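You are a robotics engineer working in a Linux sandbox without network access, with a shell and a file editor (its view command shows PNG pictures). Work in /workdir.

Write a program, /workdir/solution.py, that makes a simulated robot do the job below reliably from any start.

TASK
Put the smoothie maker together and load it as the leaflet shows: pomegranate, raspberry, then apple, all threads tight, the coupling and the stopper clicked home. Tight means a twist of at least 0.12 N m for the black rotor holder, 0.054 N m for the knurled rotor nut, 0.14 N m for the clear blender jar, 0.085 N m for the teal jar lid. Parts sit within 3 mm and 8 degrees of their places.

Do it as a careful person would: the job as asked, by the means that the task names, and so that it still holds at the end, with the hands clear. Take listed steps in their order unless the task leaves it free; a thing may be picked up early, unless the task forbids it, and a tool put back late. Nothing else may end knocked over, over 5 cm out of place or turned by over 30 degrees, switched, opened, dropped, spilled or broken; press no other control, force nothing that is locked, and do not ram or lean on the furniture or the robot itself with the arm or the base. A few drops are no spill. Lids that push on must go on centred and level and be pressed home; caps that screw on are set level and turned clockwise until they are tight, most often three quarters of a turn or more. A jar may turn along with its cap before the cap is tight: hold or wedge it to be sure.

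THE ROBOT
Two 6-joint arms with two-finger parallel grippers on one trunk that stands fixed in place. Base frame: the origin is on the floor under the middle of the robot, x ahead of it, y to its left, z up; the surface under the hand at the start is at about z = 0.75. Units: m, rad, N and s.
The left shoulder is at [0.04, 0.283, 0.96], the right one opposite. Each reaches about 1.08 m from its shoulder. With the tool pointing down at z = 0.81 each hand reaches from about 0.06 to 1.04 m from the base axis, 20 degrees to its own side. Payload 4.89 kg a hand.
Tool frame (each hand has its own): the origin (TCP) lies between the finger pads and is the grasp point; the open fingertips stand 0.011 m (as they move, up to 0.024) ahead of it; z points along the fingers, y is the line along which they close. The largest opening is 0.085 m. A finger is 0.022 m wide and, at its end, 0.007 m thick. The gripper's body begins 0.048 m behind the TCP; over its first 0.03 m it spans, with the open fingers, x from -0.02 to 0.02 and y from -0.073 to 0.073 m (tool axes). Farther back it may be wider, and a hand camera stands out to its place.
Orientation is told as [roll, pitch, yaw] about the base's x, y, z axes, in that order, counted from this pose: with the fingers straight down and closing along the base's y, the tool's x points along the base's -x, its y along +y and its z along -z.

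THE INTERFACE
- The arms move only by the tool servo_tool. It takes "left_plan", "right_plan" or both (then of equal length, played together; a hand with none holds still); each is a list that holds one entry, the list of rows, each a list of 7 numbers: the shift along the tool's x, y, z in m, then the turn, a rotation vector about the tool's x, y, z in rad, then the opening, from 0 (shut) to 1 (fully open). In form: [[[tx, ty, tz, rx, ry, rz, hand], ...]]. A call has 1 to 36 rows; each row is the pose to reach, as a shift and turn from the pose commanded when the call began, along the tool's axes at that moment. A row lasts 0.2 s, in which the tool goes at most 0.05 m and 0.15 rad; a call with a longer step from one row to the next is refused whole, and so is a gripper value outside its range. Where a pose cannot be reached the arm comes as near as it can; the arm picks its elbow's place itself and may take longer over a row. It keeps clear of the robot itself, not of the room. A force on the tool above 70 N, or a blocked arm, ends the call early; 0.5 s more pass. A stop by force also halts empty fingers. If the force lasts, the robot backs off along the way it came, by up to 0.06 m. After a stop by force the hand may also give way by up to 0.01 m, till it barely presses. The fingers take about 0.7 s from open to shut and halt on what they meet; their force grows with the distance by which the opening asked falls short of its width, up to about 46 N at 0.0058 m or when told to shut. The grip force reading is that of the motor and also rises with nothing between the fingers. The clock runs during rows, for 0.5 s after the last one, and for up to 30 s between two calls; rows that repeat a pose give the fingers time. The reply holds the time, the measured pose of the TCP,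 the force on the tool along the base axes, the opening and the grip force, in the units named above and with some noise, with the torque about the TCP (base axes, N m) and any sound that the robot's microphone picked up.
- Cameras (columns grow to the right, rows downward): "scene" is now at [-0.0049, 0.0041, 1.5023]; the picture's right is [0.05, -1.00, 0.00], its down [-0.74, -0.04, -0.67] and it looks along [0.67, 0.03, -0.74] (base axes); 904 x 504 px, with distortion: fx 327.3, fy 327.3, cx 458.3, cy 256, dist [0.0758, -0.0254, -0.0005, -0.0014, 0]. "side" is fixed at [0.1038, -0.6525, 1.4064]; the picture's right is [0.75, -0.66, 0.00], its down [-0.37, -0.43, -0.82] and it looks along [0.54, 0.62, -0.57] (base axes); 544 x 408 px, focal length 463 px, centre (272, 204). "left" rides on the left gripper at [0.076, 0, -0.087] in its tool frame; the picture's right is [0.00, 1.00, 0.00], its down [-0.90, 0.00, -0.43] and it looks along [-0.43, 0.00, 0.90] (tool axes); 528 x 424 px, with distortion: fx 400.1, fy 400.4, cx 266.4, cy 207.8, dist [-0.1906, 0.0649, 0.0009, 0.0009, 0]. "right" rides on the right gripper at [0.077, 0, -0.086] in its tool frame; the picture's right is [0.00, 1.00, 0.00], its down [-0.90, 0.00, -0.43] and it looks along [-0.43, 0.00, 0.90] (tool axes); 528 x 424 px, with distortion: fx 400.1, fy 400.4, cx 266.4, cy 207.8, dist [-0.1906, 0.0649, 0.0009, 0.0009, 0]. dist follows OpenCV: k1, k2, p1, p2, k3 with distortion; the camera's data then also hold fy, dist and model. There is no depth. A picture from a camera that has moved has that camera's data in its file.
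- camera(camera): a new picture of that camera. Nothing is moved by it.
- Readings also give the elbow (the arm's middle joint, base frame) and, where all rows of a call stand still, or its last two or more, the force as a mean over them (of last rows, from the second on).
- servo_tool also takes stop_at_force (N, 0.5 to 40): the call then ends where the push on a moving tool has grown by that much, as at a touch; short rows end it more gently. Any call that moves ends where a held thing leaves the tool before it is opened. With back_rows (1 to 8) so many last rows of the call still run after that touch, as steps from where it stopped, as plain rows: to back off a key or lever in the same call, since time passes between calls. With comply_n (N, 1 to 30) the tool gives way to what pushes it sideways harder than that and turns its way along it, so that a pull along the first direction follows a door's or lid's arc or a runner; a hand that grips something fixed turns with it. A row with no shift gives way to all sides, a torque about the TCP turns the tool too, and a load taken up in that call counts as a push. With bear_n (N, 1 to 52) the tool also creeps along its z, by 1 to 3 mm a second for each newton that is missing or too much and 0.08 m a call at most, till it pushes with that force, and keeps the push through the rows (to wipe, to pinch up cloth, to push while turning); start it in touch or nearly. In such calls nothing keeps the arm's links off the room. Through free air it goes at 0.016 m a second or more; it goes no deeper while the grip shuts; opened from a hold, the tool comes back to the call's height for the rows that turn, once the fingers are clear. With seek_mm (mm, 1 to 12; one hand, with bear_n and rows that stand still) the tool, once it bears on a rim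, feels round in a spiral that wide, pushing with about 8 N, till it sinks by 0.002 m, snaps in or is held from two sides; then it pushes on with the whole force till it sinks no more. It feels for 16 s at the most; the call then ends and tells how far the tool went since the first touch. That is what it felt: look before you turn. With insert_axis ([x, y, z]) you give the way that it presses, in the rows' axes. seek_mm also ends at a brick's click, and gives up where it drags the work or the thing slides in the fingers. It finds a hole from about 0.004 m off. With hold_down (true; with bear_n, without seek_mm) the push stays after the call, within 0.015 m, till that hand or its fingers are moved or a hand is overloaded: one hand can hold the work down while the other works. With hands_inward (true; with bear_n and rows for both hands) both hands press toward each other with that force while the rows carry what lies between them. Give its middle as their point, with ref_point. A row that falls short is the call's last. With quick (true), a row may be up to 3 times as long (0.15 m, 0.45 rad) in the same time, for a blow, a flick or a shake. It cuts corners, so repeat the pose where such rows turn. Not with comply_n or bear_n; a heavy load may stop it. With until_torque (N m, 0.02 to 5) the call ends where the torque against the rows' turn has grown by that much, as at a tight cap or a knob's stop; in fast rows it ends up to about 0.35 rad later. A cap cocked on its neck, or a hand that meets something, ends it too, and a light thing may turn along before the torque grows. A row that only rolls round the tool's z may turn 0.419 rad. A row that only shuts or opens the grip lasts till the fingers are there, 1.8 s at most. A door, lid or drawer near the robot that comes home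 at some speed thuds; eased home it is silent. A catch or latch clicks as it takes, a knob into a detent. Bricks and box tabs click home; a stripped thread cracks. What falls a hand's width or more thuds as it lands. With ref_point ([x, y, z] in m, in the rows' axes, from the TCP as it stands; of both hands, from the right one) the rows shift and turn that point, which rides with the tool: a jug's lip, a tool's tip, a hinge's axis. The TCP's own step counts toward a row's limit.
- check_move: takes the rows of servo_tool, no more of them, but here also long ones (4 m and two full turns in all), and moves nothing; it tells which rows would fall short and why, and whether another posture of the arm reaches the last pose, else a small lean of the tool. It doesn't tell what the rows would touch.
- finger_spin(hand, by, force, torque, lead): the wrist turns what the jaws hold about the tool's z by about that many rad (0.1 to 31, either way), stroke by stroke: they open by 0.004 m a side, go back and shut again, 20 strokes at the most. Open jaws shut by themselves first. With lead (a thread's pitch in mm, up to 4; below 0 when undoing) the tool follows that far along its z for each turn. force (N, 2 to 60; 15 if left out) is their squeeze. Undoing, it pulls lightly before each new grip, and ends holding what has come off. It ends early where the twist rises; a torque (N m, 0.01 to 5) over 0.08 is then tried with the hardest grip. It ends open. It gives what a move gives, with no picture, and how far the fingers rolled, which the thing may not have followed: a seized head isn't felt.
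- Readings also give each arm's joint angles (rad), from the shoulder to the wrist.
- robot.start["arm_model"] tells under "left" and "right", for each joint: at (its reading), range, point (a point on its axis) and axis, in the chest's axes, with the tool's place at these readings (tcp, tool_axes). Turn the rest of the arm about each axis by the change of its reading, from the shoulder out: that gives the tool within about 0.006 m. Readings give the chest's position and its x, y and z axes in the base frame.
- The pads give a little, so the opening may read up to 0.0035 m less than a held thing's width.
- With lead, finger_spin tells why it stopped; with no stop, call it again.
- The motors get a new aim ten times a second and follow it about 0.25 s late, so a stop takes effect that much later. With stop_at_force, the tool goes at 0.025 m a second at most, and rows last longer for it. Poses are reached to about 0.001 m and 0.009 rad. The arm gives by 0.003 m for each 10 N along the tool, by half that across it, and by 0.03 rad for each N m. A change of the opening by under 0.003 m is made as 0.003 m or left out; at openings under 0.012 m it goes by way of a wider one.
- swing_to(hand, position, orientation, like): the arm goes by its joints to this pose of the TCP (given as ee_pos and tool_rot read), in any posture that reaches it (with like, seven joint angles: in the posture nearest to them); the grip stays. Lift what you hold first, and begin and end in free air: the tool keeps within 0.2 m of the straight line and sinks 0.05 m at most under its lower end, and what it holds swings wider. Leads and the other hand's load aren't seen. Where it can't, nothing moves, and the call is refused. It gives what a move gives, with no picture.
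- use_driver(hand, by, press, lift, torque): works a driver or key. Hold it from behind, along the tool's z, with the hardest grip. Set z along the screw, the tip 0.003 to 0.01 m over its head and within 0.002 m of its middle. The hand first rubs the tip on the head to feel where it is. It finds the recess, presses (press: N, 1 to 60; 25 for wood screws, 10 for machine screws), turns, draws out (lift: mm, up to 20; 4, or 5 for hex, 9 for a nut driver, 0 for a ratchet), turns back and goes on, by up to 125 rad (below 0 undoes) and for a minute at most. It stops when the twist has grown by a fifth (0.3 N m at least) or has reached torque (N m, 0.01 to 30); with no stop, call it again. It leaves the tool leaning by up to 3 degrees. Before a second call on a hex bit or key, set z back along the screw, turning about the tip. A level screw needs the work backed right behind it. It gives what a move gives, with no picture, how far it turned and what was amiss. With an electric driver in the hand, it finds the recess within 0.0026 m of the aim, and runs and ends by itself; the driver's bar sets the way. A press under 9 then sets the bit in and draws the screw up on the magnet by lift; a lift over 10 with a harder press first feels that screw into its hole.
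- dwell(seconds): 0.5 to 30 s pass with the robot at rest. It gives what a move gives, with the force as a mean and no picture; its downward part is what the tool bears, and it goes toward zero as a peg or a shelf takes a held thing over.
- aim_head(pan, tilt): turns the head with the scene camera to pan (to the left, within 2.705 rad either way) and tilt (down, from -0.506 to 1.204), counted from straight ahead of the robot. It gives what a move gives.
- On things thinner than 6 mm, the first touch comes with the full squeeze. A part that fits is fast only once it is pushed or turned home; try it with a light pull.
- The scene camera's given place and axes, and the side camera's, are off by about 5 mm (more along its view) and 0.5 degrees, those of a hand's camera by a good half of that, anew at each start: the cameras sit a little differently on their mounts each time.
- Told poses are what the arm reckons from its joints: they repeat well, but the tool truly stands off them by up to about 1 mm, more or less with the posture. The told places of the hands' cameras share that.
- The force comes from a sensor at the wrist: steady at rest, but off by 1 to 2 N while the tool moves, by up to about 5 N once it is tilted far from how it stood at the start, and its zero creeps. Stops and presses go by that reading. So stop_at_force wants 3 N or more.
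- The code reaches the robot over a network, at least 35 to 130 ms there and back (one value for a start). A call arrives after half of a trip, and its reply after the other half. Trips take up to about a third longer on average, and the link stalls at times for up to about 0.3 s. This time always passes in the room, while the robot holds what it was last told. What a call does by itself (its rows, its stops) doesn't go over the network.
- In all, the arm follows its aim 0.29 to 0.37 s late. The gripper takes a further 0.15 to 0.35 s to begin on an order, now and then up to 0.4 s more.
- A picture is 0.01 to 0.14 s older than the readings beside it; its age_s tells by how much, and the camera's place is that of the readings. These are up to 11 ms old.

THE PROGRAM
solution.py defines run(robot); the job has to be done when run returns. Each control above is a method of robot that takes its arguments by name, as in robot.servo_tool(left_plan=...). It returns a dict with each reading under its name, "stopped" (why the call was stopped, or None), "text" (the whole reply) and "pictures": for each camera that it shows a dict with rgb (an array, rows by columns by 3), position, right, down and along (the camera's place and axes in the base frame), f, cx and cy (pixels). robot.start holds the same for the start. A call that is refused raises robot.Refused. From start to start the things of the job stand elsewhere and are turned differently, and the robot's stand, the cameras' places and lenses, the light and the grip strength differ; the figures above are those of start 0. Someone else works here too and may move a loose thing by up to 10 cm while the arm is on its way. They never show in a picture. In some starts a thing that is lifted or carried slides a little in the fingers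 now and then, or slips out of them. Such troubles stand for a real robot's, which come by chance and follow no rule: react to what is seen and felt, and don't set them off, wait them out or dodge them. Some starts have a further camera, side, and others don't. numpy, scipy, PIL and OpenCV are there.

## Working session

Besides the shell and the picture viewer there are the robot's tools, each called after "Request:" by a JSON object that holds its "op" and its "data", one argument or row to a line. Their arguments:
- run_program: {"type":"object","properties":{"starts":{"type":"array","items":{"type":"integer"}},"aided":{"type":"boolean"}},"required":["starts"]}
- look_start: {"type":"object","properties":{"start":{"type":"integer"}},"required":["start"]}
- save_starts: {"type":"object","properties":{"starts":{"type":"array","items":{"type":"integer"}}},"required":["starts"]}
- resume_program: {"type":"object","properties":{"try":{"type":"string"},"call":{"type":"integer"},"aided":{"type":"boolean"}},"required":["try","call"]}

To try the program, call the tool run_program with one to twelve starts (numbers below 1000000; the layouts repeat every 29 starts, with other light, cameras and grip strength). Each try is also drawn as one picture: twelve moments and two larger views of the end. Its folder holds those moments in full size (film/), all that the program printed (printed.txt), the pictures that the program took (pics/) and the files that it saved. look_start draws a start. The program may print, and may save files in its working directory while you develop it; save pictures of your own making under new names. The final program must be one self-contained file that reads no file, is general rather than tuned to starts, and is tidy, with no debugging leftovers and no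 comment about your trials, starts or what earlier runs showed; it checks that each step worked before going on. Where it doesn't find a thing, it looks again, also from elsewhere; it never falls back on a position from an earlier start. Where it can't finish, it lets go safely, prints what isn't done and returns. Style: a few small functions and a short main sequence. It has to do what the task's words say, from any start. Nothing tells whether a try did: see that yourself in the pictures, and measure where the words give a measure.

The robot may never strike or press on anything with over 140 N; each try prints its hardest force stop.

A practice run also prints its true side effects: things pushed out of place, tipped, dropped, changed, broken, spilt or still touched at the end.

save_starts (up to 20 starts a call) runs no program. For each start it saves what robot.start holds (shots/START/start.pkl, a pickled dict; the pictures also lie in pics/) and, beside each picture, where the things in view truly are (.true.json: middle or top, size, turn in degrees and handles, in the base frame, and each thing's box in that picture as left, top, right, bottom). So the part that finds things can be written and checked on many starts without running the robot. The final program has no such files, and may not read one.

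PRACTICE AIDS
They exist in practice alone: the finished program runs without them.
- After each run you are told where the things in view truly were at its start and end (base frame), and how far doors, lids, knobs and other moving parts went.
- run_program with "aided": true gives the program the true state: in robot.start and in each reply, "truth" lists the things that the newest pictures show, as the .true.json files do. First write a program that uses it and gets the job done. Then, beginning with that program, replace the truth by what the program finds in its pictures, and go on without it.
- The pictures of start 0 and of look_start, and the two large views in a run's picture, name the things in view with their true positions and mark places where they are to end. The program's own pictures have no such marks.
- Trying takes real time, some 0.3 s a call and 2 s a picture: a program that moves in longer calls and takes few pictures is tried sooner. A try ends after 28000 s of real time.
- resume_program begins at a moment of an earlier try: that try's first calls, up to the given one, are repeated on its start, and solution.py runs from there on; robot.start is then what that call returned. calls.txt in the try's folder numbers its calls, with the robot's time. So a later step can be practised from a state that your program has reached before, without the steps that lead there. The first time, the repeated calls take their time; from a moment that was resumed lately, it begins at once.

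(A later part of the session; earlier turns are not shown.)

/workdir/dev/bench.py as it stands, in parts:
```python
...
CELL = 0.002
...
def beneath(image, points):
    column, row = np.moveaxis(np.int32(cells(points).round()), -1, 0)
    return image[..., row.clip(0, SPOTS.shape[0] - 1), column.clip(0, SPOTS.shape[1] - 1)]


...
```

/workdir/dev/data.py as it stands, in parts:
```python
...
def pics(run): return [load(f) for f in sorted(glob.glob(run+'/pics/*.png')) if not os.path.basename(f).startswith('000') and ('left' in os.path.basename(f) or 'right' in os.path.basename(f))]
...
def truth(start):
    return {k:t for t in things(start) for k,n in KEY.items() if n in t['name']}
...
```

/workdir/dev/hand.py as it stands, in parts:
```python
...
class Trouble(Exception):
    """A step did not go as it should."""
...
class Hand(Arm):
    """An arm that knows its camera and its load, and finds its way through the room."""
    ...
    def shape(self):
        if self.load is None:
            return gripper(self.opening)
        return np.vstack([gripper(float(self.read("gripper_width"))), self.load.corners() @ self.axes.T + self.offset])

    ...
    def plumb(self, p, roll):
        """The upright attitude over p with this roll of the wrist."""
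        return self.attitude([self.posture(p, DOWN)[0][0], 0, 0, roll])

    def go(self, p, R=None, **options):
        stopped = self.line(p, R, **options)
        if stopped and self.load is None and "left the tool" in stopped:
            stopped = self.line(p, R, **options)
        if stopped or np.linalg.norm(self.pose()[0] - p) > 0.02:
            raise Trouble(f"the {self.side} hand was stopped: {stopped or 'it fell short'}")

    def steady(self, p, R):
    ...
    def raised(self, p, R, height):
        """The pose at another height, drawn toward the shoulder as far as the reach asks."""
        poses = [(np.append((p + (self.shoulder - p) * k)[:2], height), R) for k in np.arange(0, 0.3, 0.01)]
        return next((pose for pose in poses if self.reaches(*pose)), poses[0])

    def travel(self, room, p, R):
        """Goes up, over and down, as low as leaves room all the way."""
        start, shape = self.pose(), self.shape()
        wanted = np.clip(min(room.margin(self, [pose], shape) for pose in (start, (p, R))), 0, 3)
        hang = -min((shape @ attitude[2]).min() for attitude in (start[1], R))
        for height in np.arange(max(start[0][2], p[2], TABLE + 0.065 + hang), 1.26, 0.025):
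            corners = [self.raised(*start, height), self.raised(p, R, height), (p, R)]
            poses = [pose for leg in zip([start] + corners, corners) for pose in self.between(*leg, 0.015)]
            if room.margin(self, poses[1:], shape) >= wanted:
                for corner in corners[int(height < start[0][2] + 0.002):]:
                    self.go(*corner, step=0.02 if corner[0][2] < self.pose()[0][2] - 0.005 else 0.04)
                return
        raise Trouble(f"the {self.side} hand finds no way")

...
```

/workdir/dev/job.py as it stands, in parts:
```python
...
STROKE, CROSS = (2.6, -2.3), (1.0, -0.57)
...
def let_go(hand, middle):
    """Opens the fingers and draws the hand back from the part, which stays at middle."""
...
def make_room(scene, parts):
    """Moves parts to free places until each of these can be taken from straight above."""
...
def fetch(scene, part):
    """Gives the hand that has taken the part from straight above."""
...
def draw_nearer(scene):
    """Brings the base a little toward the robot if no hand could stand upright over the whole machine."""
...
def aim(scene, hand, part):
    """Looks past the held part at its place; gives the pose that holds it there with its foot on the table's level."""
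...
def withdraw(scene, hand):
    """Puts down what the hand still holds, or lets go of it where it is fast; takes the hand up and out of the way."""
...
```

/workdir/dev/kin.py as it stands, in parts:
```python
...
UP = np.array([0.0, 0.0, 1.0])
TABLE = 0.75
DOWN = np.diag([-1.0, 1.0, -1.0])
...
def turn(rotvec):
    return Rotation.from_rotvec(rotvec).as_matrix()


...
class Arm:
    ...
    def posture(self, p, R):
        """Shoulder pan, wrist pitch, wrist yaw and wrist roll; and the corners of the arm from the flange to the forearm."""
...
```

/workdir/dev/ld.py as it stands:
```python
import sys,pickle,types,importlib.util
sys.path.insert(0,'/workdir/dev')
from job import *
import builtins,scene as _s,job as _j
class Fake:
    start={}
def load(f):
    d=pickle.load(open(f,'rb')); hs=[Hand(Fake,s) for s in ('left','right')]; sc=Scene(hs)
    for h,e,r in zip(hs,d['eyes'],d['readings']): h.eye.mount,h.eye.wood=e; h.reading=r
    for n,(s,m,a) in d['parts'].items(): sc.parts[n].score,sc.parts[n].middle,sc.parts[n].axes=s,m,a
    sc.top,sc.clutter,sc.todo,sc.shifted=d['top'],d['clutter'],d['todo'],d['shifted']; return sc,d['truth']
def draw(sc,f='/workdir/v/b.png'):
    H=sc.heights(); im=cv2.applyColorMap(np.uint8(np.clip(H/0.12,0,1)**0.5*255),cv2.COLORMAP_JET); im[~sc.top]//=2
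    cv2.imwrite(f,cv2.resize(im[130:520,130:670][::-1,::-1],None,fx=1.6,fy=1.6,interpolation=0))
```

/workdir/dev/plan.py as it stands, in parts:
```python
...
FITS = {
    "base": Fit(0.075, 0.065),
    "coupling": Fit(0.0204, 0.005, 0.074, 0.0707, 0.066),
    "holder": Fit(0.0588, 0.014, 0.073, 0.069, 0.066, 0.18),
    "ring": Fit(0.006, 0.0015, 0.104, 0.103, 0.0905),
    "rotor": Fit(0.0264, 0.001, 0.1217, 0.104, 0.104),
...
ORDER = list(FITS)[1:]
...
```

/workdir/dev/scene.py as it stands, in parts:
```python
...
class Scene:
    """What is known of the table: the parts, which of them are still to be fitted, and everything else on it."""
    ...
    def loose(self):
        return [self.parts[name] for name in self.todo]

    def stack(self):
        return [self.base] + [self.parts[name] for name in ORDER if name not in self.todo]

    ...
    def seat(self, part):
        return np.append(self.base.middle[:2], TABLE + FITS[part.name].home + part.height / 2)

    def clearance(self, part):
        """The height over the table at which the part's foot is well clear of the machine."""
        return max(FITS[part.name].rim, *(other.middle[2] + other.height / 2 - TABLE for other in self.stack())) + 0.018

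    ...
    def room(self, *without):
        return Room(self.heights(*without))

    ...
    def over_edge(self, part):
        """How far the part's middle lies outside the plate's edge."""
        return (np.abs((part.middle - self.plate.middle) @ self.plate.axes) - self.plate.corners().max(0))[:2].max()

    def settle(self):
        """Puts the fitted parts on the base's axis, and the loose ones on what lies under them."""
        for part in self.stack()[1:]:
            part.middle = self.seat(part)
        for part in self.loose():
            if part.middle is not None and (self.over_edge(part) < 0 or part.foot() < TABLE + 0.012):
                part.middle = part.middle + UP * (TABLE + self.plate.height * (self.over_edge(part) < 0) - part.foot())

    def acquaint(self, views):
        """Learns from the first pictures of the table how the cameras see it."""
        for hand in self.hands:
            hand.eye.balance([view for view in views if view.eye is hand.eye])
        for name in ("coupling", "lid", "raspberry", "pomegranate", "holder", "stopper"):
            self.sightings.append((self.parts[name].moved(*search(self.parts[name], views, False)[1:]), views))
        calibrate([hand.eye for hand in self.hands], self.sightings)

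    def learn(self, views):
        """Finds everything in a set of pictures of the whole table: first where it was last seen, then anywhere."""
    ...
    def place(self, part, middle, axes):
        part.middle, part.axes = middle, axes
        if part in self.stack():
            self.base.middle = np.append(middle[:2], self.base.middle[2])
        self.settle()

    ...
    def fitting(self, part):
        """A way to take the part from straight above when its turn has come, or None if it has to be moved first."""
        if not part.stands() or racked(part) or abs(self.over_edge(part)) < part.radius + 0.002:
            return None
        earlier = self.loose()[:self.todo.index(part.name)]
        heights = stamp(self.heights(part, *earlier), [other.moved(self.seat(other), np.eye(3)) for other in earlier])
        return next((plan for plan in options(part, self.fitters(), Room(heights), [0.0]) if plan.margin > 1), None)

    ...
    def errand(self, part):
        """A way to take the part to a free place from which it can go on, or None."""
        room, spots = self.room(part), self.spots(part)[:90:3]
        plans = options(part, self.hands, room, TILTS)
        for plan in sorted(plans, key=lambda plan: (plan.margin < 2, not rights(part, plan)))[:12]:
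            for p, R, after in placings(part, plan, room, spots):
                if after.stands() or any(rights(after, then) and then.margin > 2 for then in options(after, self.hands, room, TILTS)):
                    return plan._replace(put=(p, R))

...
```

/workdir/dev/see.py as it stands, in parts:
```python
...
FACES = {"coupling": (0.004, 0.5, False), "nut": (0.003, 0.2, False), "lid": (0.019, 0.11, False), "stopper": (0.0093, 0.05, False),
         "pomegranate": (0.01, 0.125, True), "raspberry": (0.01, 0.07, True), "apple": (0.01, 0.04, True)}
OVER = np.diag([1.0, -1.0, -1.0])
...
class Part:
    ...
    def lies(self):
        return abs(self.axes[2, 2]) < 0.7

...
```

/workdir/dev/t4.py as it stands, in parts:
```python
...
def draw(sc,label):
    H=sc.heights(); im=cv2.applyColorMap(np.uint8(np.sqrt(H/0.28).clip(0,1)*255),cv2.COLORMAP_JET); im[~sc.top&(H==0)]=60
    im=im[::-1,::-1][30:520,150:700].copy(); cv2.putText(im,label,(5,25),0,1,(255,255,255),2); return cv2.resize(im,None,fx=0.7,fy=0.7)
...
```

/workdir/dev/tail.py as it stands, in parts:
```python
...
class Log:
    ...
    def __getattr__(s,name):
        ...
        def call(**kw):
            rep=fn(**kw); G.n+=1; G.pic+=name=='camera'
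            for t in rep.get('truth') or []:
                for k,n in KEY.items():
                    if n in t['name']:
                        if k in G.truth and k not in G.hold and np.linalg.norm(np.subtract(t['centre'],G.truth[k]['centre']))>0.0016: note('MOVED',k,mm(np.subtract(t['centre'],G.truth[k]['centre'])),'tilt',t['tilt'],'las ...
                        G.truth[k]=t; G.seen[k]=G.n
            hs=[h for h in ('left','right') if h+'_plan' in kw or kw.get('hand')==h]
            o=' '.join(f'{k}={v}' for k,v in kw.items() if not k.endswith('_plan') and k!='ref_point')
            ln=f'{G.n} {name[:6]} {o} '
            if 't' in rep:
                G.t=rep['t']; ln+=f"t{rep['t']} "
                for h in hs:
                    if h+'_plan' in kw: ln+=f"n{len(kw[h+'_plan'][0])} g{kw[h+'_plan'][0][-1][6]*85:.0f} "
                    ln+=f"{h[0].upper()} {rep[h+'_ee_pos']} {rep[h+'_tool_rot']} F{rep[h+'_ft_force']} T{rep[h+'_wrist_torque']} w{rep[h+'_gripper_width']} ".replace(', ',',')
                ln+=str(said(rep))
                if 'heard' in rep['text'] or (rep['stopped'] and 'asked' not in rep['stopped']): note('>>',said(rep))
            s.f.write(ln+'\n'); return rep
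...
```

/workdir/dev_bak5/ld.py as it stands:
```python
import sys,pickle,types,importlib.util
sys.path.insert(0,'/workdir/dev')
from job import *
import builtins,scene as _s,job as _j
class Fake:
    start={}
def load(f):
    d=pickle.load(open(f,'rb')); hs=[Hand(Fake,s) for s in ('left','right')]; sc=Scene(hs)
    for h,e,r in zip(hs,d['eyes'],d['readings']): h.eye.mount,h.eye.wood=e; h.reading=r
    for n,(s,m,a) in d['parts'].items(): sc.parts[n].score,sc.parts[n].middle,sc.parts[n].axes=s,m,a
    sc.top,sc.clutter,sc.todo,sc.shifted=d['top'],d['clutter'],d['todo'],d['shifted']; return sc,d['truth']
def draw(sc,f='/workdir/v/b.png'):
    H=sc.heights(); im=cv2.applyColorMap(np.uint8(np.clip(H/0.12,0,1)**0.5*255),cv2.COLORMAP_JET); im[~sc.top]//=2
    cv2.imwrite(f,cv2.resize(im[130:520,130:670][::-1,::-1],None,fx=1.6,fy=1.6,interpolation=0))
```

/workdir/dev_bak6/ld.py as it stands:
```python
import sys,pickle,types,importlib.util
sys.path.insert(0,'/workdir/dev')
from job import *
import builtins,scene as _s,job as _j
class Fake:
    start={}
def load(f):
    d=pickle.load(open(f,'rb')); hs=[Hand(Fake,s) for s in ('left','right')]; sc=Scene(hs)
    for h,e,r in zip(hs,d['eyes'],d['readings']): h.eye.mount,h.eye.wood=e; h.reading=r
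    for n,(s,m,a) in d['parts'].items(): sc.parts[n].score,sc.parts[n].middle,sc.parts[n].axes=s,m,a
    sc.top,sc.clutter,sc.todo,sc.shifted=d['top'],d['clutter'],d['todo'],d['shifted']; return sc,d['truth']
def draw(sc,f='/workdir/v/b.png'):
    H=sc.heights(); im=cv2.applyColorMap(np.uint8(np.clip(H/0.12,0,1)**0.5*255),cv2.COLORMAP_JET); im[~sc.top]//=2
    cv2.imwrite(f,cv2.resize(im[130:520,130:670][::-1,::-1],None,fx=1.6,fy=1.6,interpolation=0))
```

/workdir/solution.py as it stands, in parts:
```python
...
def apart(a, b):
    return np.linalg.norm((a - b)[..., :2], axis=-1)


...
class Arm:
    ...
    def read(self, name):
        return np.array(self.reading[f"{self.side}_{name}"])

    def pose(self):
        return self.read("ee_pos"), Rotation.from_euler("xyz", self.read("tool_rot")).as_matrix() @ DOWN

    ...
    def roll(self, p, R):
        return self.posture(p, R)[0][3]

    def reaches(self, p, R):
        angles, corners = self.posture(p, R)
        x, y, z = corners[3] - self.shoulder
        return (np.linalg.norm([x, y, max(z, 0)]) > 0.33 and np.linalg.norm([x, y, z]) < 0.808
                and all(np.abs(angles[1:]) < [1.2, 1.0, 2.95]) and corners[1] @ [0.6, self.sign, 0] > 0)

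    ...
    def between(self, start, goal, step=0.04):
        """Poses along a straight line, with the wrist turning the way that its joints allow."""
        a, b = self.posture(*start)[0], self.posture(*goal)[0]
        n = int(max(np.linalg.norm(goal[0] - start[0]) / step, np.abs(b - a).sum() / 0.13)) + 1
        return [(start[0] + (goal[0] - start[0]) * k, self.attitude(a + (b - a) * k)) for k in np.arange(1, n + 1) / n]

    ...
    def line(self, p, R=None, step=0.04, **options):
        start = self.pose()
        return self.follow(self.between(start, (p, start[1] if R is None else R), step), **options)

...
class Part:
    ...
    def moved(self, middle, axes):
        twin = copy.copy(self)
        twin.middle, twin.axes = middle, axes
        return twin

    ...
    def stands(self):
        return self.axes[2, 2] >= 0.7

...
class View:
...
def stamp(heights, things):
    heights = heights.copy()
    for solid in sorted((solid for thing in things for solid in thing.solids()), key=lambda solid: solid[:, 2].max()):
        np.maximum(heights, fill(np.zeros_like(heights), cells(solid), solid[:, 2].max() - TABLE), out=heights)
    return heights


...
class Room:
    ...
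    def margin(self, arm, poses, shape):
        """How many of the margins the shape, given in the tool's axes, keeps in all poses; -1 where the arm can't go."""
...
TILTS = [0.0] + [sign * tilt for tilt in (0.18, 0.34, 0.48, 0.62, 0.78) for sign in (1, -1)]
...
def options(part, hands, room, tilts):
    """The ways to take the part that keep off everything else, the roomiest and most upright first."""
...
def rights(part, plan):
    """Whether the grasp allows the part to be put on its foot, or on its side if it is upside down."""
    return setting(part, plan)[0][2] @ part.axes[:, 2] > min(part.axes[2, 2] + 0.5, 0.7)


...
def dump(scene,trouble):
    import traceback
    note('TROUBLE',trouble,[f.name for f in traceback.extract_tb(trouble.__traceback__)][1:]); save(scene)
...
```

```bash
cd /workdir && for f in t9 t10 t12 t13 t14 t15; do echo "== $f"; cat dev/$f.py; done; ls runs | sed 's/_start.*//' | uniq -c | tr '\n' ' '; nproc
```

```text
== t9
from t6 import *
from plan import FITS,fingertips
K=kit()
def field(v):
    gx,gy=(cv2.Sobel(v.tones,-1,*k)/8 for k in ((1,0),(0,1)))
    return np.dstack([(gx*gx-gy*gy).sum(-1),(2*gx*gy).sum(-1)])/((gx*gx+gy*gy).sum(-1,keepdims=True)+0.03**2)
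def drift(a,b,name):
    part=K[name]; ax=a.axes; x=unit((-0.9*ax[1]-0.43*ax[2])*[1,1,0]); R=np.c_[x,np.cross(-UP,x),-UP]
    tcp=a.position-R@(EYE if a.lens['side']=='left' else np.array([.077,0,-.086])); w,tips=FITS[name][:2]
    best=None
    for sy in ((-1,1) if name=='ring' else (0,)):
        pts=part.corners()*[1,1,-1]+[0,.0264*sy,fingertips(w)+tips-part.height/2]
        pts=pts[np.abs(np.abs(pts[:,1])-w/2-.004)>.008]
        m=np.zeros(a.tones.shape[:2],np.float32)
        for px in a.project(pts@R.T+tcp): cv2.circle(m,tuple(np.int32(px).tolist()),7,1,-1)
        t=(field(a)*m[...,None])[30:-30,30:-30]
        if name=='ring':
            k=(a.likeness('pink')*m).sum()
            if best and k<best[0]: continue
        else: k=0
        best=(k,t,m)
    _,t,m=best
    s=cv2.matchTemplate(field(b),t,cv2.TM_CCORR)/(t*t).sum(); y,x=np.indices(s.shape)-30; r=np.hypot(x,y)
    return f'{name} shift {x.flat[s.argmax()]},{y.flat[s.argmax()]} near {s[r<=4].max():.2f} far {s[r>6].max():.2f}'
if __name__=='__main__':
  for run in sys.argv[1:]:
    V=views(run); ref=None
    for l in open(f'/workdir/runs/{run}/notes.txt'):
        m=re.match(r'\[\d+ t\d+ p(\d+)\] (ref|held|set) (\w+) (.*)',l)
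        if m and m[2]=='ref': ref=int(m[1])
        if m and m[2]=='held': tr=m[4]
        if m and m[2]=='set': print(run,m[1],drift(V[ref],V[int(m[1])],m[3]),tr)
== t10
import sys; sys.path.insert(0,'/workdir/dev')
import builtins; builtins.note=lambda *a:print(*a); builtins.err=builtins.tilt=builtins.mm=lambda *a:""
from ld import *; import data,time
sc,T=load('/workdir/runs/043_start0/scene221.pkl'); P=data.pics('/workdir/runs/043_start0'); P.sort(key=lambda d:int(d['file'].split('/')[-1].split('_')[0]))
V=[View(d,sc.hands[d['side']=='right'].eye) for d in P[37:53]]
t=time.time()
try: sc.learn(V)
except Trouble as e: print(e)
print(time.time()-t,sc.base.middle,np.degrees(sc.base.heading()))
== t12
from ld import *
for f,name in (('../runs/057_start14/scene241.pkl','coupling'),('../runs/057_start14/scene280.pkl','nut')):
    sc,truth=load(f); part=sc.parts[name]; plan=sc.errand(part); h=plan.hand; p,R=plan.put
    print(name,h.side,plan.p.round(3),h.posture(plan.p,plan.R)[0].round(2),'->',p.round(3),h.posture(p,R)[0].round(2), h.pose()[0])
    h.load,h.offset,h.axes=part,plan.R.T@(part.middle-plan.p),plan.R.T@part.axes
    room=sc.room(); start=h.pose(); shape=h.shape(); p=p+UP*.02
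    for height in np.arange(.85,1.1,.05):
        corners = [h.raised(*start, height), h.raised(p, R, height), (p, R)]
        print(round(height,2),[''.join(str(room.margin(h,[q],shape)).replace('-1','x') for q in h.between(*leg,.015)) for leg in zip([start]+corners,corners)])
    print([h.posture(*q)[0].round(2).tolist() for q in h.between(corners[0],corners[1],.015)][::6])
== t13
from ld import *
import glob,os,json,re
import see,scene as S_,job as J_
for m in (see,S_,J_): m.note=lambda *a:None; m.mm=m.err=m.tilt=lambda *a:0
def pics(d): return [f for f in sorted(glob.glob(d+'/pics/*.png'),key=lambda f:int(os.path.basename(f).split('_')[0])) if not os.path.basename(f).startswith('000')]
def getview(f,sc):
    j=json.load(open(f[:-4]+'.json')); j=j.get('camera',j) if isinstance(j.get('camera'),dict) else j
    j['rgb']=cv2.imread(f)[...,::-1]; j.setdefault('f',j.get('fx'))
    return View(j,sc.hands['right' in f].eye)
FACES={'coupling':(0,.006),'nut':(0,.006),'stopper':(.008,.011),'lid':(.016,.025),'raspberry':(0,.018),'apple':(0,.018),'pomegranate':(0,.018)}
def rough(view,part,middle):
    radii=np.linspace(*FACES[part.name],8)[:,None,None]; out=drum(1,0,0)[::2]
    a,b=(sample(view.tones[...,0],view.project(middle+UP*part.height/2+out*(radii+g))) for g in (-.0006,.0006))
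    return np.abs(a-b)
if __name__=='__main__':
  for run,L in (('057',[(1,'coupling'),(6,'nut'),(13,'stopper'),(18,'stopper'),(23,'stopper'),(24,'lid'),(31,'lid'),(36,'lid'),(37,'raspberry'),(42,'raspberry'),(47,'raspberry'),(48,'apple'),(53,'apple'),(58,'apple'),(59,'pomegranate'),(64,'pomegranate'),(71,'pomegranate')]),('058',[(6,'coupling'),(11,'coupling'),(19,'nut'),(24,'nut')])):
    d=f'../runs/{run}_start14'; sc,_=load(sorted(glob.glob(d+'/scene*.pkl'))[0]); P=pics(d)
    for p,name in L:
        v=getview(P[p-1],sc); part=sc.parts[name]; out=f'{run} {p} {name} '
        g=v.position+(v.axes.T@unit(np.array([0,-.145,1])))*0.15
        for lying in (False,True):
            att,hs=part.rests(lying); s,m,a=fit(part,[v],np.append(g[:2],hs[0]),att); s,m,a=refine(part,[v],m,a); out+=' %.2f'%s
            if not lying: r=rough(v,part,m)
        print(out,' mean %.3f ring %.3f'%(r.mean(),np.median(r,1).max()))
== t14
from t13 import *
RAD={'coupling':(.003,.004,.005),'nut':(.002,.003,.004),'stopper':(.009,.0095,.01),'lid':(.018,.019,.02,.021),'raspberry':(.004,.008,.012,.016),'apple':(.004,.008,.012,.016),'pomegranate':(.004,.008,.012,.016)}
def meas(v,part,g):
    out=''
    for lying in (True,False):
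        att,hs=part.rests(lying); s,m,a=fit(part,[v],np.append(g[:2],hs[0]),att); s,m,a=refine(part,[v],m,a); out+=' %.2f'%s
    best_=max((trace(v,m,[(part.radius,part.height*k)]) for k in (.5,.15)),key=lambda o:o[0]); sc,m=trace(v,m,[(part.radius,part.height*.35)])
    c=v.contrast(m[None,None]+UP*part.height*.35,part.radius)
    return out+'  round %.2f (%.2f) q20 %.2f '%(sc,best_[0],np.quantile(c,.2))+' face '+' '.join('%.3f'%np.median(v.contrast(m[None,None]+UP*part.height/2,r)) for r in RAD[part.name])
if __name__=='__main__':
  for run,L in (('057',[(1,'coupling U'),(6,'nut U'),(13,'stopper U'),(18,'stopper L'),(23,'stopper I'),(24,'lid U'),(31,'lid L'),(36,'lid I'),(37,'raspberry U'),(42,'raspberry L'),(47,'raspberry I'),(48,'apple U'),(53,'apple L'),(58,'apple I'),(59,'pomegranate U'),(64,'pomegranate L'),(71,'pomegranate I')]),('058',[(6,'coupling L'),(11,'coupling I'),(19,'nut L'),(24,'nut I')])):
    d=f'../runs/{run}_start14'; sc,_=load(sorted(glob.glob(d+'/scene*.pkl'))[0]); P=pics(d)
    for p,name in L:
        v=getview(P[p-1],sc); part=sc.parts[name.split()[0]]
        print('%-14s'%name,meas(v,part,v.position+(v.axes.T@unit(np.array([0,-.145,1])))*0.15))
== t15
from t13 import *
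import collections
FR={'coupling':.004,'nut':.003,'stopper':.0093,'lid':.019,'raspberry':.01,'apple':.01,'pomegranate':.01}
out=collections.defaultdict(list)
for d in sorted(glob.glob('../runs/059_start*')):
    sc,_=load(sorted(glob.glob(d+'/scene*.pkl'))[0]); P=pics(d)
    for l in open(d+'/notes.txt'):
        w=l.split()
        if w[3]!='SHOT': continue
        v=getview(P[int(w[2][1:-1])-1],sc); part=sc.parts[w[4]]; g=np.array(json.loads(w[6])); r=[]
        for lying in (True,False):
            att,hs=part.rests(lying); s,m,a=fit(part,[v],np.append(g[:2],hs[0]),att,.03); s,m,a=refine(part,[v],m,a); r.append(s)
        ro,m2=trace(v,m,[(part.radius,part.height*.35)])
        f=np.median(v.contrast(lattice(m+UP*part.height/2,.002,.0004).reshape(-1,1,3),FR[part.name]),-1).max()
        out[w[4],w[5]].append('%+.2f/%.2f/%.3f'%(r[1]-r[0],ro,f))
for k in sorted(out): print('%-12s'%k[0][:11],k[1],' '.join(out[k]))
      1 003       1 004       1 005       1 006       1 007       1 008       1 009       1 010       1 011       1 012       1 013       1 014       1 015       1 016       1 017       1 018       1 019       1 020       1 021       1 022       1 023       1 024       1 025      12 026      12 027       1 028       3 029       1 030       1 031       1 032       2 033       1 034       3 035       3 036       3 037       1 038       2 039       2 040       2 041       2 042       3 043       4 044       8 045       1 046       1 047       1 048       1 049       1 050       1 051       1 052       1 053      10 054       1 055       1 056       1 057       1 058       6 059       4 060 2
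```

```bash
cd /workdir && ls -d runs/02[5-9]* runs/03[0-1]* | tr '\n' ' '; ls runs/026_start1/pics | head -40 | tr '\n' ' '; ls runs/026_start1; cat dev/data.py; cat dev/t5.py; ls shots | tr '\n' ' '; du -sh runs; df -h /workdir | tail -1
```

```text
runs/025_start0 runs/026_start11 runs/026_start14 runs/026_start19 runs/026_start21 runs/026_start23 runs/026_start26 runs/026_start28 runs/026_start3 runs/026_start4 runs/026_start5 runs/026_start7 runs/026_start8 runs/027_start29 runs/027_start30 runs/027_start31 runs/027_start32 runs/027_start33 runs/027_start34 runs/027_start35 runs/027_start36 runs/027_start37 runs/027_start38 runs/027_start39 runs/027_start40 runs/028_start0 runs/029_start0 runs/029_start3 runs/029_start7 runs/030_start0 runs/031_start0 import json,glob,cv2,numpy as np,pickle,os,re
KEY={'base':'motor base','ring':'sealing ring','rotor':'steel rotor','pomegranate':'pomegranate puck','raspberry':'raspberry puck','apple':'apple puck','coupling':'coupling','holder':'holder','nut':'rotor nut','jar':'blender jar','lid':'jar lid','stopper':'stopper','plate':'white plate','board':'drying board'}
def load(f):
    d=json.load(open(f[:-4]+'.json')); d['rgb']=cv2.imread(f)[:,:,::-1].copy(); d['side']='left' if 'left' in os.path.basename(f) else 'right'; d['file']=f; return d
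def pics(run): return [load(f) for f in sorted(glob.glob(run+'/pics/*.png')) if not os.path.basename(f).startswith('000') and ('left' in os.path.basename(f) or 'right' in os.path.basename(f))]
def things(start):
    T={}
    for f in glob.glob(f'/workdir/shots/{start%29}/pics/*.true.json'):
        d=json.load(open(f)); d=d if isinstance(d,list) else d['things']
        for t in d: T[(t['name'],tuple(t['centre']))]=t
    return list(T.values())
def truth(start):
    return {k:t for t in things(start) for k,n in KEY.items() if n in t['name']}
def proj(d,P):
    q=(P-np.array(d['position']))@np.array([d['right'],d['down'],d['along']]).T
    x,y=q[:,0]/q[:,2],q[:,1]/q[:,2]; r=x*x+y*y; k=d['dist']; s=1+k[0]*r+k[1]*r*r
    return np.c_[d['cx']+d['f']*(x*s+2*k[2]*x*y+k[3]*(r+2*x*x)), d['cy']+d['fy']*(y*s+k[2]*(r+2*y*y)+2*k[3]*x*y)]
from t4 import *
def show(pl): 
    return f"{pl.hand.side[0]} t{np.degrees(np.arcsin(np.hypot(*pl.R[:2,2]))):.0f} m{pl.margin}"
for run in sys.argv[1:]:
    st=int(run.split('start')[1]); sc=build(run); sc.shifted=set(); t0=time.time(); o=f'{st%29}: '
    h=min(sc.hands,key=lambda h:apart(h.shoulder,sc.base.middle)); r=apart(h.shoulder,sc.base.middle)
    if r>REACH:
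        pl=options(sc.base,[h],sc.room(sc.base),[0.0]); o+=f"[base {r:.3f} {show(pl[0]) if pl else None}] "
        sc.base.middle=sc.base.middle+unit((h.shoulder-sc.base.middle)*[1,1,0])*min(r-0.84,0.035)
    for it in range(14):
        try: p=sc.next_errand(sc.loose())
        except Trouble as e: o+=f'STUCK {e}'; break
        if not p: break
        pl=sc.errand(p); sc.shifted.add(p.name)
        Q=pl.put[1]@pl.R.T; p.middle=pl.put[0]+Q@(p.middle-pl.p); p.axes=Q@p.axes
        o+=f"{p.name[:4]} {show(pl)}{' relay' if p.lies() else ''}{'>(%.2f,%.2f)'%tuple(p.middle[:2]) if p.name=='jar' else ''}, "
    print(o,f'{time.time()-t0:.0f}s',flush=True)
0 1 10 11 12 13 14 15 16 17 18 19 2 20 21 22 23 24 25 26 27 28 3 4 5 6 7 8 9 2.8G	runs
/dev/vda        252G  4.4G   77G   6% /ls: cannot access 'runs/026_start1/pics': No such file or directory
ls: cannot access 'runs/026_start1': No such file or directory
```

```bash
cd /workdir && cat dev/t4.py; ls runs/026_start3/pics | tr '\n' ' '; ls runs/026_start3; ls *.pkl dev/*.pkl v 2>/dev/null | head; ls runs/*/scene*.pkl | sed 's/.*start//; s/\/.*//' | sort -n | uniq | tr '\n' ' '
```

```text
import sys,time,glob; sys.path.insert(0,'/workdir/dev')
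from data import *
import scene as S
from scene import *
import pickle
import builtins; builtins.note=lambda *a:None; builtins.err=builtins.tilt=builtins.mm=lambda *a:""
class Rb: start={}
def build(run,fresh=False):
    f='/tmp/sc_'+run.split('/')[-1]+'.pkl'
    if os.path.exists(f) and not fresh: return pickle.load(open(f,'rb'))
    H={s:Hand(Rb,s) for s in('left','right')}; sc=Scene(list(H.values()))
    V=[View(d,H[d['side']].eye) for d in pics(run)[:16]]; sc.acquaint(V); sc.learn(V); sc.sightings=None
    pickle.dump(sc,open(f,'wb')); return sc
def draw(sc,label):
    H=sc.heights(); im=cv2.applyColorMap(np.uint8(np.sqrt(H/0.28).clip(0,1)*255),cv2.COLORMAP_JET); im[~sc.top&(H==0)]=60
    im=im[::-1,::-1][30:520,150:700].copy(); cv2.putText(im,label,(5,25),0,1,(255,255,255),2); return cv2.resize(im,None,fx=0.7,fy=0.7)
if __name__=='__main__':
    tiles=[]
    for run in sys.argv[1:]:
        st=int(run.split('start')[1]); T=truth(st); t0=time.time(); sc=build(run,True); o=f'{st%29}: '
        for n,part in sc.parts.items():
            if n in T and n!='board':
                d=(part.middle-np.array(T[n]['centre']))*1000; e=np.hypot(*d[:2])
                o+=f"{n[:4]} {'!!' if e>6 else ''}{e:.0f}{'z%.0f'%d[2] if abs(d[2])>1.5 else ''}|{part.score*100:.0f} "
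        print(o,f'{time.time()-t0:.0f}s',flush=True); tiles.append(draw(sc,str(st%29)))
    while len(tiles)%4: tiles.append(tiles[0]*0)
    cv2.imwrite('v/a.png',np.vstack([np.hstack(tiles[i:i+4]) for i in range(0,len(tiles),4)]))
000_left.json 000_left.png 000_right.json 000_right.png 000_scene.json 000_scene.png 000_side.json 000_side.png 006_scene.json 006_scene.png 008_left.json 008_left.png 010_left.json 010_left.png 013_left.json 013_left.png 015_left.json 015_left.png 018_left.json 018_left.png 020_left.json 020_left.png 024_right.json 024_right.png 026_right.json 026_right.png 029_right.json 029_right.png 031_right.json 031_right.png 034_right.json 034_right.png 036_right.json 036_right.png calls.txt
film
film.png
pics
printed.txt
solution.py
v:
a.png
b.png
m0.png
m12.png
m18.png
m24.png
m6.png
ring.png
rotor.png
0 1 2 3 4 6 7 9 10 11 12 14 16 20 23 24 28 
```

```bash
cd /workdir && ls /tmp/sc_*.pkl | wc -l; grep -H "TROUBLE" runs/0[3-5]*/notes.txt | grep -v "practice" | sed 's/runs\///; s/\/notes.txt//' | cut -c1-210 | tail -40
```

```text
18
043_start7:[145 t342 p30] TROUBLE no way to take the rotor ['make_room', 'next_errand']
043_start7:[188 t417 p46] TROUBLE no way to take the rotor ['make_room', 'next_errand']
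043_start7:[229 t508 p62] TROUBLE no way to take the rotor ['make_room', 'next_errand']
044_start0:[242 t478 p51] TROUBLE the ring is not home ['mount', 'probe']
044_start10:[325 t671 p64] TROUBLE the thread of the nut doesn't take ['mount', 'screw']
044_start3:[240 t489 p51] TROUBLE the ring is not home ['mount', 'probe']
044_start7:[366 t694 p68] TROUBLE the thread of the nut doesn't take ['mount', 'screw']
045_start0:[618 t1279 p92] TROUBLE the left hand finds no way ['work', 'mount', 'set_on', 'travel']
045_start0:[685 t1405 p113] TROUBLE the left hand finds no way ['work', 'mount', 'set_on', 'travel']
045_start1:[75 t181 p24] TROUBLE the base is not in the grip ['work', 'work0', 'draw_nearer', 'take']
045_start1:[128 t284 p42] TROUBLE the base is not in the grip ['work', 'work0', 'draw_nearer', 'take']
045_start10:[285 t613 p53] TROUBLE the left hand was stopped: stopped in row 2 (left hand): the held thing left the tool; the commanded pose is now the measured one ['work', 'mount', 'probe', 'go']
045_start10:[328 t686 p69] TROUBLE the ring is not to be seen ['work', 'work0', 'survey', 'learn']
045_start12:[189 t412 p44] TROUBLE the coupling is not in the grip ['work', 'mount', 'fetch', 'take']
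045_start12:[243 t517 p62] TROUBLE the coupling is not in the grip ['work', 'mount', 'fetch', 'take']
045_start3:[257 t530 p51] TROUBLE the left hand was stopped: stopped in row 2 (left hand): the held thing left the tool; the commanded pose is now the measured one ['work', 'mount', 'probe', 'go']
045_start3:[319 t640 p71] TROUBLE no way to take the ring ['work', 'work0', 'make_room', 'next_errand']
045_start6:[208 t414 p48] TROUBLE the coupling is not in the grip ['work', 'mount', 'fetch', 'take']
045_start6:[262 t518 p66] TROUBLE the coupling is not in the grip ['work', 'mount', 'fetch', 'take']
045_start7:[671 t1341 p101] TROUBLE the stopper is not home ['work', 'mount', 'probe']
045_start9:[193 t414 p45] TROUBLE the right hand was stopped: stopped in row 3 (right hand): the held thing left the tool; the commanded pose is now the measured one ['work', 'work0', 'make_room', 'put_down', '
045_start9:[609 t1282 p103] TROUBLE the pomegranate has slid in the fingers ['work', 'mount', 'set_on']
054_start10:[677 t1323 p90] TROUBLE the lid is not where it was ['work', 'mount', 'fetch', 'close_in', 'locate']
054_start12:[348 t665 p60] TROUBLE the right hand was stopped: stopped in row 5 (right hand): the held thing left the tool; the commanded pose is now the measured one ['work', 'mount', 'set_on', 'aim', 'travel'
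054_start2:[1093 t1884 p167] TROUBLE the parts can't be laid out ['work', 'mount', 'fetch', 'make_room']
054_start2:[1628 t2667 p275] TROUBLE the parts can't be laid out ['work', 'mount', 'fetch', 'make_room']
054_start28:[500 t787 p105] TROUBLE the parts can't be laid out ['work', 'work0', 'make_room']
054_start28:[977 t1485 p204] TROUBLE the parts can't be laid out ['work', 'work0', 'make_room']
054_start4:[505 t767 p105] TROUBLE the parts can't be laid out ['work', 'work0', 'make_room']
054_start4:[694 t1094 p149] TROUBLE the coupling has slid in the fingers ['work', 'mount', 'set_on']
054_start4:[1171 t1920 p208] TROUBLE the raspberry is not in the grip ['work', 'mount', 'fetch', 'take']
054_start6:[641 t1189 p86] TROUBLE the right hand was stopped: stopped in row 7 (right hand): the held thing left the tool; the commanded pose is now the measured one ['work', 'mount', 'set_on', 'aim', 'travel'
054_start6:[733 t1346 p113] TROUBLE the apple has slid in the fingers ['work', 'mount', 'set_on']
057_start14:[241 t481 p4] TROUBLE the right hand finds no way ['put_down', 'travel']
057_start14:[280 t554 p11] TROUBLE the right hand finds no way ['put_down', 'travel']
059_start7:[422 t767 p92] TROUBLE the right hand was stopped: stopped in row 3 (right hand): the held thing left the tool; the commanded pose is now the measured one ['take', 'go']
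059_start7:[471 t860 p100] TROUBLE the fingers met something beside the coupling ['take']
059_start7:[500 t914 p105] TROUBLE the fingers met something beside the nut ['take']
059_start9:[242 t507 p55] TROUBLE the raspberry is not in the grip ['take']
059_start9:[558 t1107 p116] TROUBLE the right hand finds no way ['shot', 'use', 'travel']
```

```bash
cd /workdir && python3 - <<'E'
import re
s=open('dev/hand.py').read()
s=s.replace('''        stopped = self.line(p, R, **options)
        if stopped and self.load is None and "left the tool" in stopped:
            stopped = self.line(p, R, **options)
        if stopped or np.linalg.norm(self.pose()[0] - p) > 0.02:
            raise Trouble(f"the {self.side} hand was stopped: {stopped or 'it fell short'}")
''','''        for allowed in (0.005, 0.02):
            stopped = self.line(p, R, **options)
            if stopped and (self.load or "left the tool" not in stopped):
                break
            if np.linalg.norm(self.pose()[0] - p) < allowed and not stopped:
                return
        raise Trouble(f"the {self.side} hand was stopped: {stopped or 'it fell short'}")
''')
s=s.replace('''        """The pose at another height, drawn toward the shoulder as far as the reach asks."""
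        poses = [(np.append((p + (self.shoulder - p) * k)[:2], height), R) for k in np.arange(0, 0.3, 0.01)]
        return next((pose for pose in poses if self.reaches(*pose)), poses[0])
''','''        """The pose at another height, drawn toward an easy one as far as the reach asks."""
        above, easy = (np.append(p[:2], height), R), np.array([0.58, 0.36 * self.sign, height])
        poses = [above, *self.between(above, (easy, self.plumb(easy, 0.9 * self.roll(p, R))), 0.008)]
        return next((pose for pose in poses if self.reaches(*pose)), above)
''')
s=s.replace('''            poses = [pose for leg in zip([start] + corners, corners) for pose in self.between(*leg, 0.015)]
            if room.margin(self, poses[1:], shape) >= wanted:
''','''            up, over, down = (self.between(*leg, 0.015) for leg in zip([start] + corners, corners))
            if room.margin(self, [pose for pose in up[1:] if self.reaches(*pose)] + over + down, shape) >= wanted:
''')
open('dev/hand.py','w').write(s)
s=open('dev/scene.py').read()
s=s.replace('''        earlier = self.loose()[:self.todo.index(part.name)]
        heights = stamp(self.heights(part, *earlier), [other.moved(self.seat(other), np.eye(3)) for other in earlier])
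''','''        gone = self.loose()[:self.todo.index(part.name) + 1]
        heights = stamp(self.heights(*gone), [other.moved(self.seat(other), np.eye(3)) for other in gone[:-1]])
''')
s=s.replace('''                if after.stands() or any(rights(after, then) and then.margin > 2 for then in options(after, self.hands, room, TILTS)):
''','''                if self.fitting(after) if after.stands() else any(rights(after, then) and then.margin > 2
                                                                  for then in options(after, self.hands, room, TILTS)):
''')
open('dev/scene.py','w').write(s)
E
cat > dev/mk.py <<'E'
# builds the scene after the first survey for each layout from saved pictures
import sys,glob,os,pickle; sys.path.insert(0,'/workdir/dev')
import builtins; builtins.note=lambda *a:None; builtins.err=builtins.tilt=builtins.mm=lambda *a:""
from data import *
from ld import *
os.makedirs('/workdir/lay',exist_ok=True)
runs={}
for d in sorted(glob.glob('/workdir/runs/*')):
    n=int(d.split('/')[-1][:3]); st=int(d.split('start')[1])%29
    if n in (26,27,44,45,54,59) or n>=60 and 'STATE=None' in open(d+'/solution.py').read() and "STATE='" not in open(d+'/solution.py').read(): runs[st]=d
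for st,d in sorted(runs.items()):
    if os.path.exists(f'/workdir/lay/{st}.pkl') or st%2!=int(sys.argv[1]): continue
    H={s:Hand(Fake,s) for s in('left','right')}; sc=Scene(list(H.values()))
    P=sorted(pics(d),key=lambda x:int(x['file'].split('/')[-1].split('_')[0]))[:16]
    V=[View(x,H[x['side']].eye) for x in P]
    try: sc.acquaint(V); sc.learn(V)
    except Trouble as e: print(st,e); continue
    T=truth(st); print(st,d[-12:],[n for n,p in sc.parts.items() if n in T and n!='board' and apart(p.middle,np.array(T[n]['centre']))>.007],flush=True)
    pickle.dump(dict(parts={n:(p.score,p.middle,p.axes) for n,p in sc.parts.items()},top=sc.top,clutter=sc.clutter,todo=sc.todo,shifted=set(),truth={},eyes=[(h.eye.mount,h.eye.wood) for h in sc.hands],readings=[{},{}]),open(f'/workdir/lay/{st}.pkl','wb'))
E
cd dev; export OMP_NUM_THREADS=1; (python3 mk.py 0 & python3 mk.py 1; wait) 2>&1 | tail -30
```

```text
0 s/045_start0 []
1 s/054_start1 []
3 s/060_start3 []
2 s/059_start2 []
5 /027_start34 []
4 s/059_start4 []
7 s/060_start7 []
6 s/054_start6 []
9 s/059_start9 []
8 /027_start37 []
11 /059_start11 []
10 /054_start10 []
19 /026_start19 []
12 /054_start12 []
21 /026_start21 []
14 /054_start14 []
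23 /054_start23 []
16 /060_start16 []
20 /060_start20 []
24 /054_start24 []
26 /026_start26 []
28 /059_start28 []
```

```bash
cd /workdir && ls lay | wc -l && cat > dev/sim.py <<'E'
# offline planning stress test: python3 sim.py MODE SEED layouts...
import sys,time,traceback; sys.path.insert(0,'/workdir/dev')
import builtins; builtins.note=builtins.held=builtins.done=lambda *a:None; builtins.err=builtins.tilt=builtins.mm=lambda *a:np.zeros(3)
class G: hold=set()
builtins.G=G
from ld import *
import job as J, scene as S, hand as H
rng=np.random.default_rng(int(sys.argv[2]))
def setpose(h,p,R):
    h.reading={h.side+'_ee_pos':p,h.side+'_tool_rot':Rotation.from_matrix(R@DOWN.T).as_euler('xyz'),h.side+'_gripper_width':h.w,h.side+'_wrist_torque':np.zeros(3),h.side+'_ft_force':np.zeros(3),'stopped':None,'text':''}
def rows(h,rows,**o):
    p,R=h.pose(); r=np.array(rows[-1]); h.w=max(h.opening,FITS[CUR[0].name].width-.001 if h.opening==0 else 0)
    setpose(h,p+R@r[:3]+rng.normal(0,.0002,3),R@turn(r[3:]+rng.normal(0,.002,3)))
Arm.rows=rows; Hand.snap=lambda h:None; Hand.slid=lambda h:False
def take_up(h,part,p):
    p,R=np.append(p[:2],h.pose()[0][2]),h.pose()[1]; h.load,h.offset,h.axes=part,R.T@(part.middle-p),R.T@part.axes
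Hand.take_up=take_up
def touch(h,p,force=4):
    down=h.load is not None and p[2]<h.pose()[0][2]-.01
    h.line(p+UP*down*(.012+rng.uniform(-.004,.002)),step=.04); return down
Hand.touch=touch
CUR=[None]; LOG=[]
def locate(sc,part,view): sc.place(part,part.middle+rng.normal(0,.0007,3)*[1,1,0],part.axes)
Scene.locate=locate
def examine(sc,part,view): part.fallen=part.lies()
Scene.examine=examine
J.fit=lambda part,views,g,a,r=0:(1,g,a[0])
_take=J.take
def take(part,plan,lift=.02):
    CUR[0]=part; LOG.append('%s:%s%.0f/%d'%(part.name[:4],plan.hand.side[0],np.degrees(np.arcsin(np.hypot(*plan.R[:2,2]))),plan.margin) if plan.put or part.name=='base' else '.'); _take(part,plan,lift)
J.take=take
def free_spot(sc,part,around,reach):
    space=ndimage.distance_transform_edt(sc.top&(sc.heights(part)==0))*CELL
    for _ in range(400):
        a=rng.uniform(0,6.28); q=around+np.array([np.cos(a),np.sin(a),0])*reach*rng.uniform(.2,1)
        if beneath(space,q)>(max(part.radius,part.height/2) if part.lies() else part.radius)*(1.3 if part.name=='base' else 1)+.004: return q
    return part.middle
def trial(f,mode):
    sc,_=load(f); LOG.clear()
    for h in sc.hands: h.w=.085; setpose(h,*h.rest)
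    for p in sc.parts.values(): p.middle=p.middle+rng.normal(0,.0005,3)*[1,1,0]
    k=rng.integers(11); victim=sc.parts[ORDER[k]] if mode!='b' else sc.base; what=''
    def ready(): J.draw_nearer(sc); J.make_room(sc,sc.loose())
    try:
        ready()
        for i,part in enumerate(sc.loose()):
            if i==k and mode in 'mfb':
                if mode=='f':
                    u=rng.uniform(); victim.fallen=True
                    if u<.5 and victim.leans: victim.axes=turn(UP*rng.uniform(0,6.28))@turn([0,np.pi/2,0])
                    elif u<.7 and victim.name in FACES: victim.axes=victim.axes@OVER
                    victim.middle=np.append(free_spot(sc,victim,sc.base.middle+(victim.middle-sc.base.middle)*rng.uniform(),.1)[:2],TABLE+(victim.radius if victim.lies() else victim.height/2))
                else: victim.middle=np.append(free_spot(sc,victim,victim.middle,.1)[:2],victim.middle[2])
                sc.settle(); LOG.append('[%s %s %s]'%(victim.name[:4],'SLI'[int(victim.lies())+2*(victim.axes[2,2]<-.7)],victim.middle[:2].round(2)))
                if mode=='f':
                    for h in sc.hands: J.withdraw(sc,h)
                    ready()
            hand=J.fetch(sc,part); p,R=J.aim(sc,hand,part); hand.go(p+UP*sc.clearance(part),R); hand.go(p+UP*FITS[part.name].rest,R)
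            if not all(hand.reaches(p+UP*z,hand.plumb(p,r)) for z in (FITS[part.name].rest,sc.clearance(part)) for r in STROKE): LOG.append('!far')
            J.let_go(hand,sc.seat(part)); sc.todo.remove(part.name)
        return True
    except Trouble as e:
        LOG.append('FAIL %s %s'%(e,[x.name for x in traceback.extract_tb(e.__traceback__)][1:])); pickle.dump(sc,open('/tmp/fail_%s_%s_%s.pkl'%(f.split('/')[-1][:-4],mode,sys.argv[2]),'wb'))
if __name__=='__main__':
    import glob
    for f in [f'/workdir/lay/{a}.pkl' for a in sys.argv[3:]] or sorted(glob.glob('/workdir/lay/*.pkl')):
        t=time.time(); ok=trial(f,sys.argv[1]); print(f.split('/')[-1][:-4],'%.0fs'%(time.time()-t),' '.join(LOG).replace('. ','.'),flush=True)
E
cd dev; export OMP_NUM_THREADS=1; (timeout 560 python3 sim.py n 1 0 1 2 3 4 5 6 7 8 9 10 > /tmp/a.txt 2>&1 & timeout 560 python3 sim.py n 1 11 12 14 16 19 20 21 23 24 26 28 > /tmp/b.txt 2>&1; wait); cat /tmp/a.txt /tmp/b.txt | cut -c1-260
```

```text
22
0 8s ring:l30/4 roto:l0/4 jar:l37/4 ...........
1 10s base:r0/4 coup:l10/4 ring:l30/4 roto:l0/4 appl:r0/4 jar:r36/4 ...........
2 10s base:r0/4 ring:l30/4 roto:l0/4 rasp:r0/4 appl:l0/4 jar:l36/4 ...........
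3 8s ring:l30/4 appl:r0/4 jar:r36/3 ...........
4 9s base:l0/4 ring:l30/4 pome:r0/4 rasp:r0/4 jar:r46/2 ...........
5 10s base:r0/4 ring:l30/4 roto:l0/4 nut:r10/4 pome:r0/4 rasp:r0/4 jar:l36/4 ...........
6 11s coup:l10/4 ring:l30/4 rasp:r0/4 appl:r0/4 stop:r10/4 jar:l36/4 ...........
7 10s hold:l10/4 ring:l30/4 roto:l28/4 rasp:r19/4 jar:l36/4 ...........
8 10s coup:l19/4 ring:l30/4 roto:l19/4 pome:r0/4 rasp:r0/4 jar:l40/4 ...........
9 13s ring:l30/4 pome:r0/4 rasp:r0/4 appl:l0/4 jar:l21/3 jar:l40/4 ...........
10 10s ring:l30/4 pome:r0/4 jar:l10/4 jar:r36/4 ...........
11 10s coup:l10/4 ring:l30/4 roto:l0/4 pome:r0/4 jar:r40/3 ...........
12 10s ring:l30/4 roto:l0/4 appl:r19/4 jar:l29/4 jar:r36/4 ...........
14 12s ring:l30/4 roto:l0/4 nut:l45/4 rasp:r0/4 appl:r10/3 lid:l0/4 jar:r10/4 ...........
16 12s ring:l30/4 pome:r0/4 rasp:l0/4 appl:r0/4 lid:l10/4 jar:l36/4 ...........
19 10s hold:l0/4 ring:l30/4 roto:l0/4 nut:r10/3 appl:r0/4 jar:l40/4 ...........
20 8s ring:l30/4 pome:r0/4 jar:r36/4 ...........
21 10s hold:l36/4 ring:l30/4 pome:r0/4 stop:r10/4 jar:l36/4 ...........
23 14s base:r0/4 coup:l0/4 hold:l0/4 ring:l30/4 roto:l0/4 rasp:r19/4 stop:l0/4 jar:l30/4 jar:r36/4 roto:l0/3 ...........
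24 12s base:r0/4 coup:l10/3 hold:l10/4 ring:l30/4 roto:l0/4 nut:r10/3 rasp:l0/4 jar:l36/4 ...........
26 8s ring:l30/4 roto:l10/4 jar:l40/4 ...........
28 10s base:r0/4 ring:l30/4 roto:l0/4 appl:r0/4 lid:l0/4 jar:r36/4 ...........
```

```bash
cd /workdir/dev; export OMP_NUM_THREADS=1; ( (python3 sim.py f 1; python3 sim.py b 3) > /tmp/a.txt 2>&1 & (python3 sim.py m 2; python3 sim.py f 4) > /tmp/b.txt 2>&1; wait); cat /tmp/a.txt /tmp/b.txt | wc -l;  cat /tmp/a.txt /tmp/b.txt | grep -E "FAIL|far|Error|File" | sed 's/ .*\[\([a-z]* [SLI] \)/ [\1/' | cut -c1-260
```

```text
88
12 [rasp S [ 0.89 -0.12]] rasp:r19/1 FAIL the right hand finds no way ['ready', 'make_room', 'put_down', 'travel']
3 [base S [0.82 0.02]] ......!far pome:r10/3 .!far .!far .!far .!far .!far
5 [base S [ 0.92 -0.03]] .FAIL the right hand finds no way ['aim', 'travel']
23 [pome L [ 0.72 -0.05]] appl:r0/4 FAIL no way to take the pomegranate ['ready', 'make_room', 'next_errand']
6 [stop L [ 0.75 -0.06]] FAIL no way to take the stopper ['ready', 'make_room', 'next_errand']
```

```bash
cd /workdir; grep -H "MOVED" runs/0[45]*/notes.txt | grep -v "05[5-9]_" | awk '{print $1,$2,$4,$5,$6}' | sed 's/runs\///; s/\/notes.txt//' | python3 -c "
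import sys,json,math
for l in sys.stdin:
    w=l.split(); v=json.loads(w[-1])
    if math.hypot(v[0],v[1])>15: print(l.strip())
"; cd dev; cat > t18.py <<'E'
from sim import *
for f,n in (('/tmp/fail_23_f_4.pkl','pomegranate'),('/tmp/fail_6_f_4.pkl','stopper')):
    sc=pickle.load(open(f,'rb')); p=sc.parts[n]; room=sc.room(p)
    print(n,p.middle.round(3),p.axes[:,2].round(2),'base',sc.base.middle.round(3),apart(p.middle,sc.base.middle).round(3),len(sc.stack()),[(o.margin,rights(p,o)) for o in options(p,sc.hands,room,TILTS)][:8], 'edge',sc.over_edge(p))
E
python3 t18.py f 1
```

```text
053_start3:[216 t0 MOVED ring [64.0,-281.0,98.0]
054_start10:[671 t1313 MOVED lid [-49.0,-10.0,0.0]
054_start10:[673 t1315 MOVED lid [-25.0,-5.0,0.0]
054_start2:[202 t434 MOVED coupling [-21.0,-16.0,0.0]
054_start2:[203 t436 MOVED coupling [-19.0,-14.0,0.0]
054_start2:[204 t436 MOVED coupling [-27.0,-20.0,0.0]
pomegranate [ 0.724 -0.047  0.773] [-0.65  0.76  0.  ] base [0.797 0.004 0.788] 0.089 7 [] edge 0.03971700333057188
stopper [ 0.753 -0.059  0.762] [-0.73 -0.69  0.  ] base [0.775 0.024 0.788] 0.085 11 [] edge 0.03342473544143546
```

```bash
cd /workdir/dev; cat > t18.py <<'E'
from sim import *
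sc=pickle.load(open('/tmp/fail_12_f_1.pkl' if __import__('os').path.exists('/tmp/fail_12_f_1.pkl') else '/tmp/fail_12_b_3.pkl','rb')); h=sc.hands[1]; room=sc.room(); start=h.pose(); shape=h.shape()
print(start[0],h.posture(*start)[0],room.margin(h,[start],shape),h.load.name)
for z in (.85,.9,1.0,1.1):
    c=h.raised(*start,z); print(z,c[0].round(3),''.join(str(room.margin(h,[q],shape)).replace('-1','x') for q in h.between(start,c,.015)))
draw(sc)
E
ls /tmp/fail*; python3 t18.py f 1
```

```text
/tmp/fail_12_f_1.pkl
/tmp/fail_23_f_4.pkl
/tmp/fail_5_b_3.pkl
/tmp/fail_6_f_4.pkl
[ 0.8923478  -0.12154654  0.80056731] [ 0.10726449 -0.14224214  0.30914838  2.01105671] 3 raspberry
0.85 [ 0.892 -0.122  0.85 ] 3334
0.9 [ 0.886 -0.126  0.9  ] 3334444
1.0 [ 0.861 -0.145  1.   ] 32334444444444
1.1 [ 0.824 -0.174  1.1  ] 323344444444444444444
```

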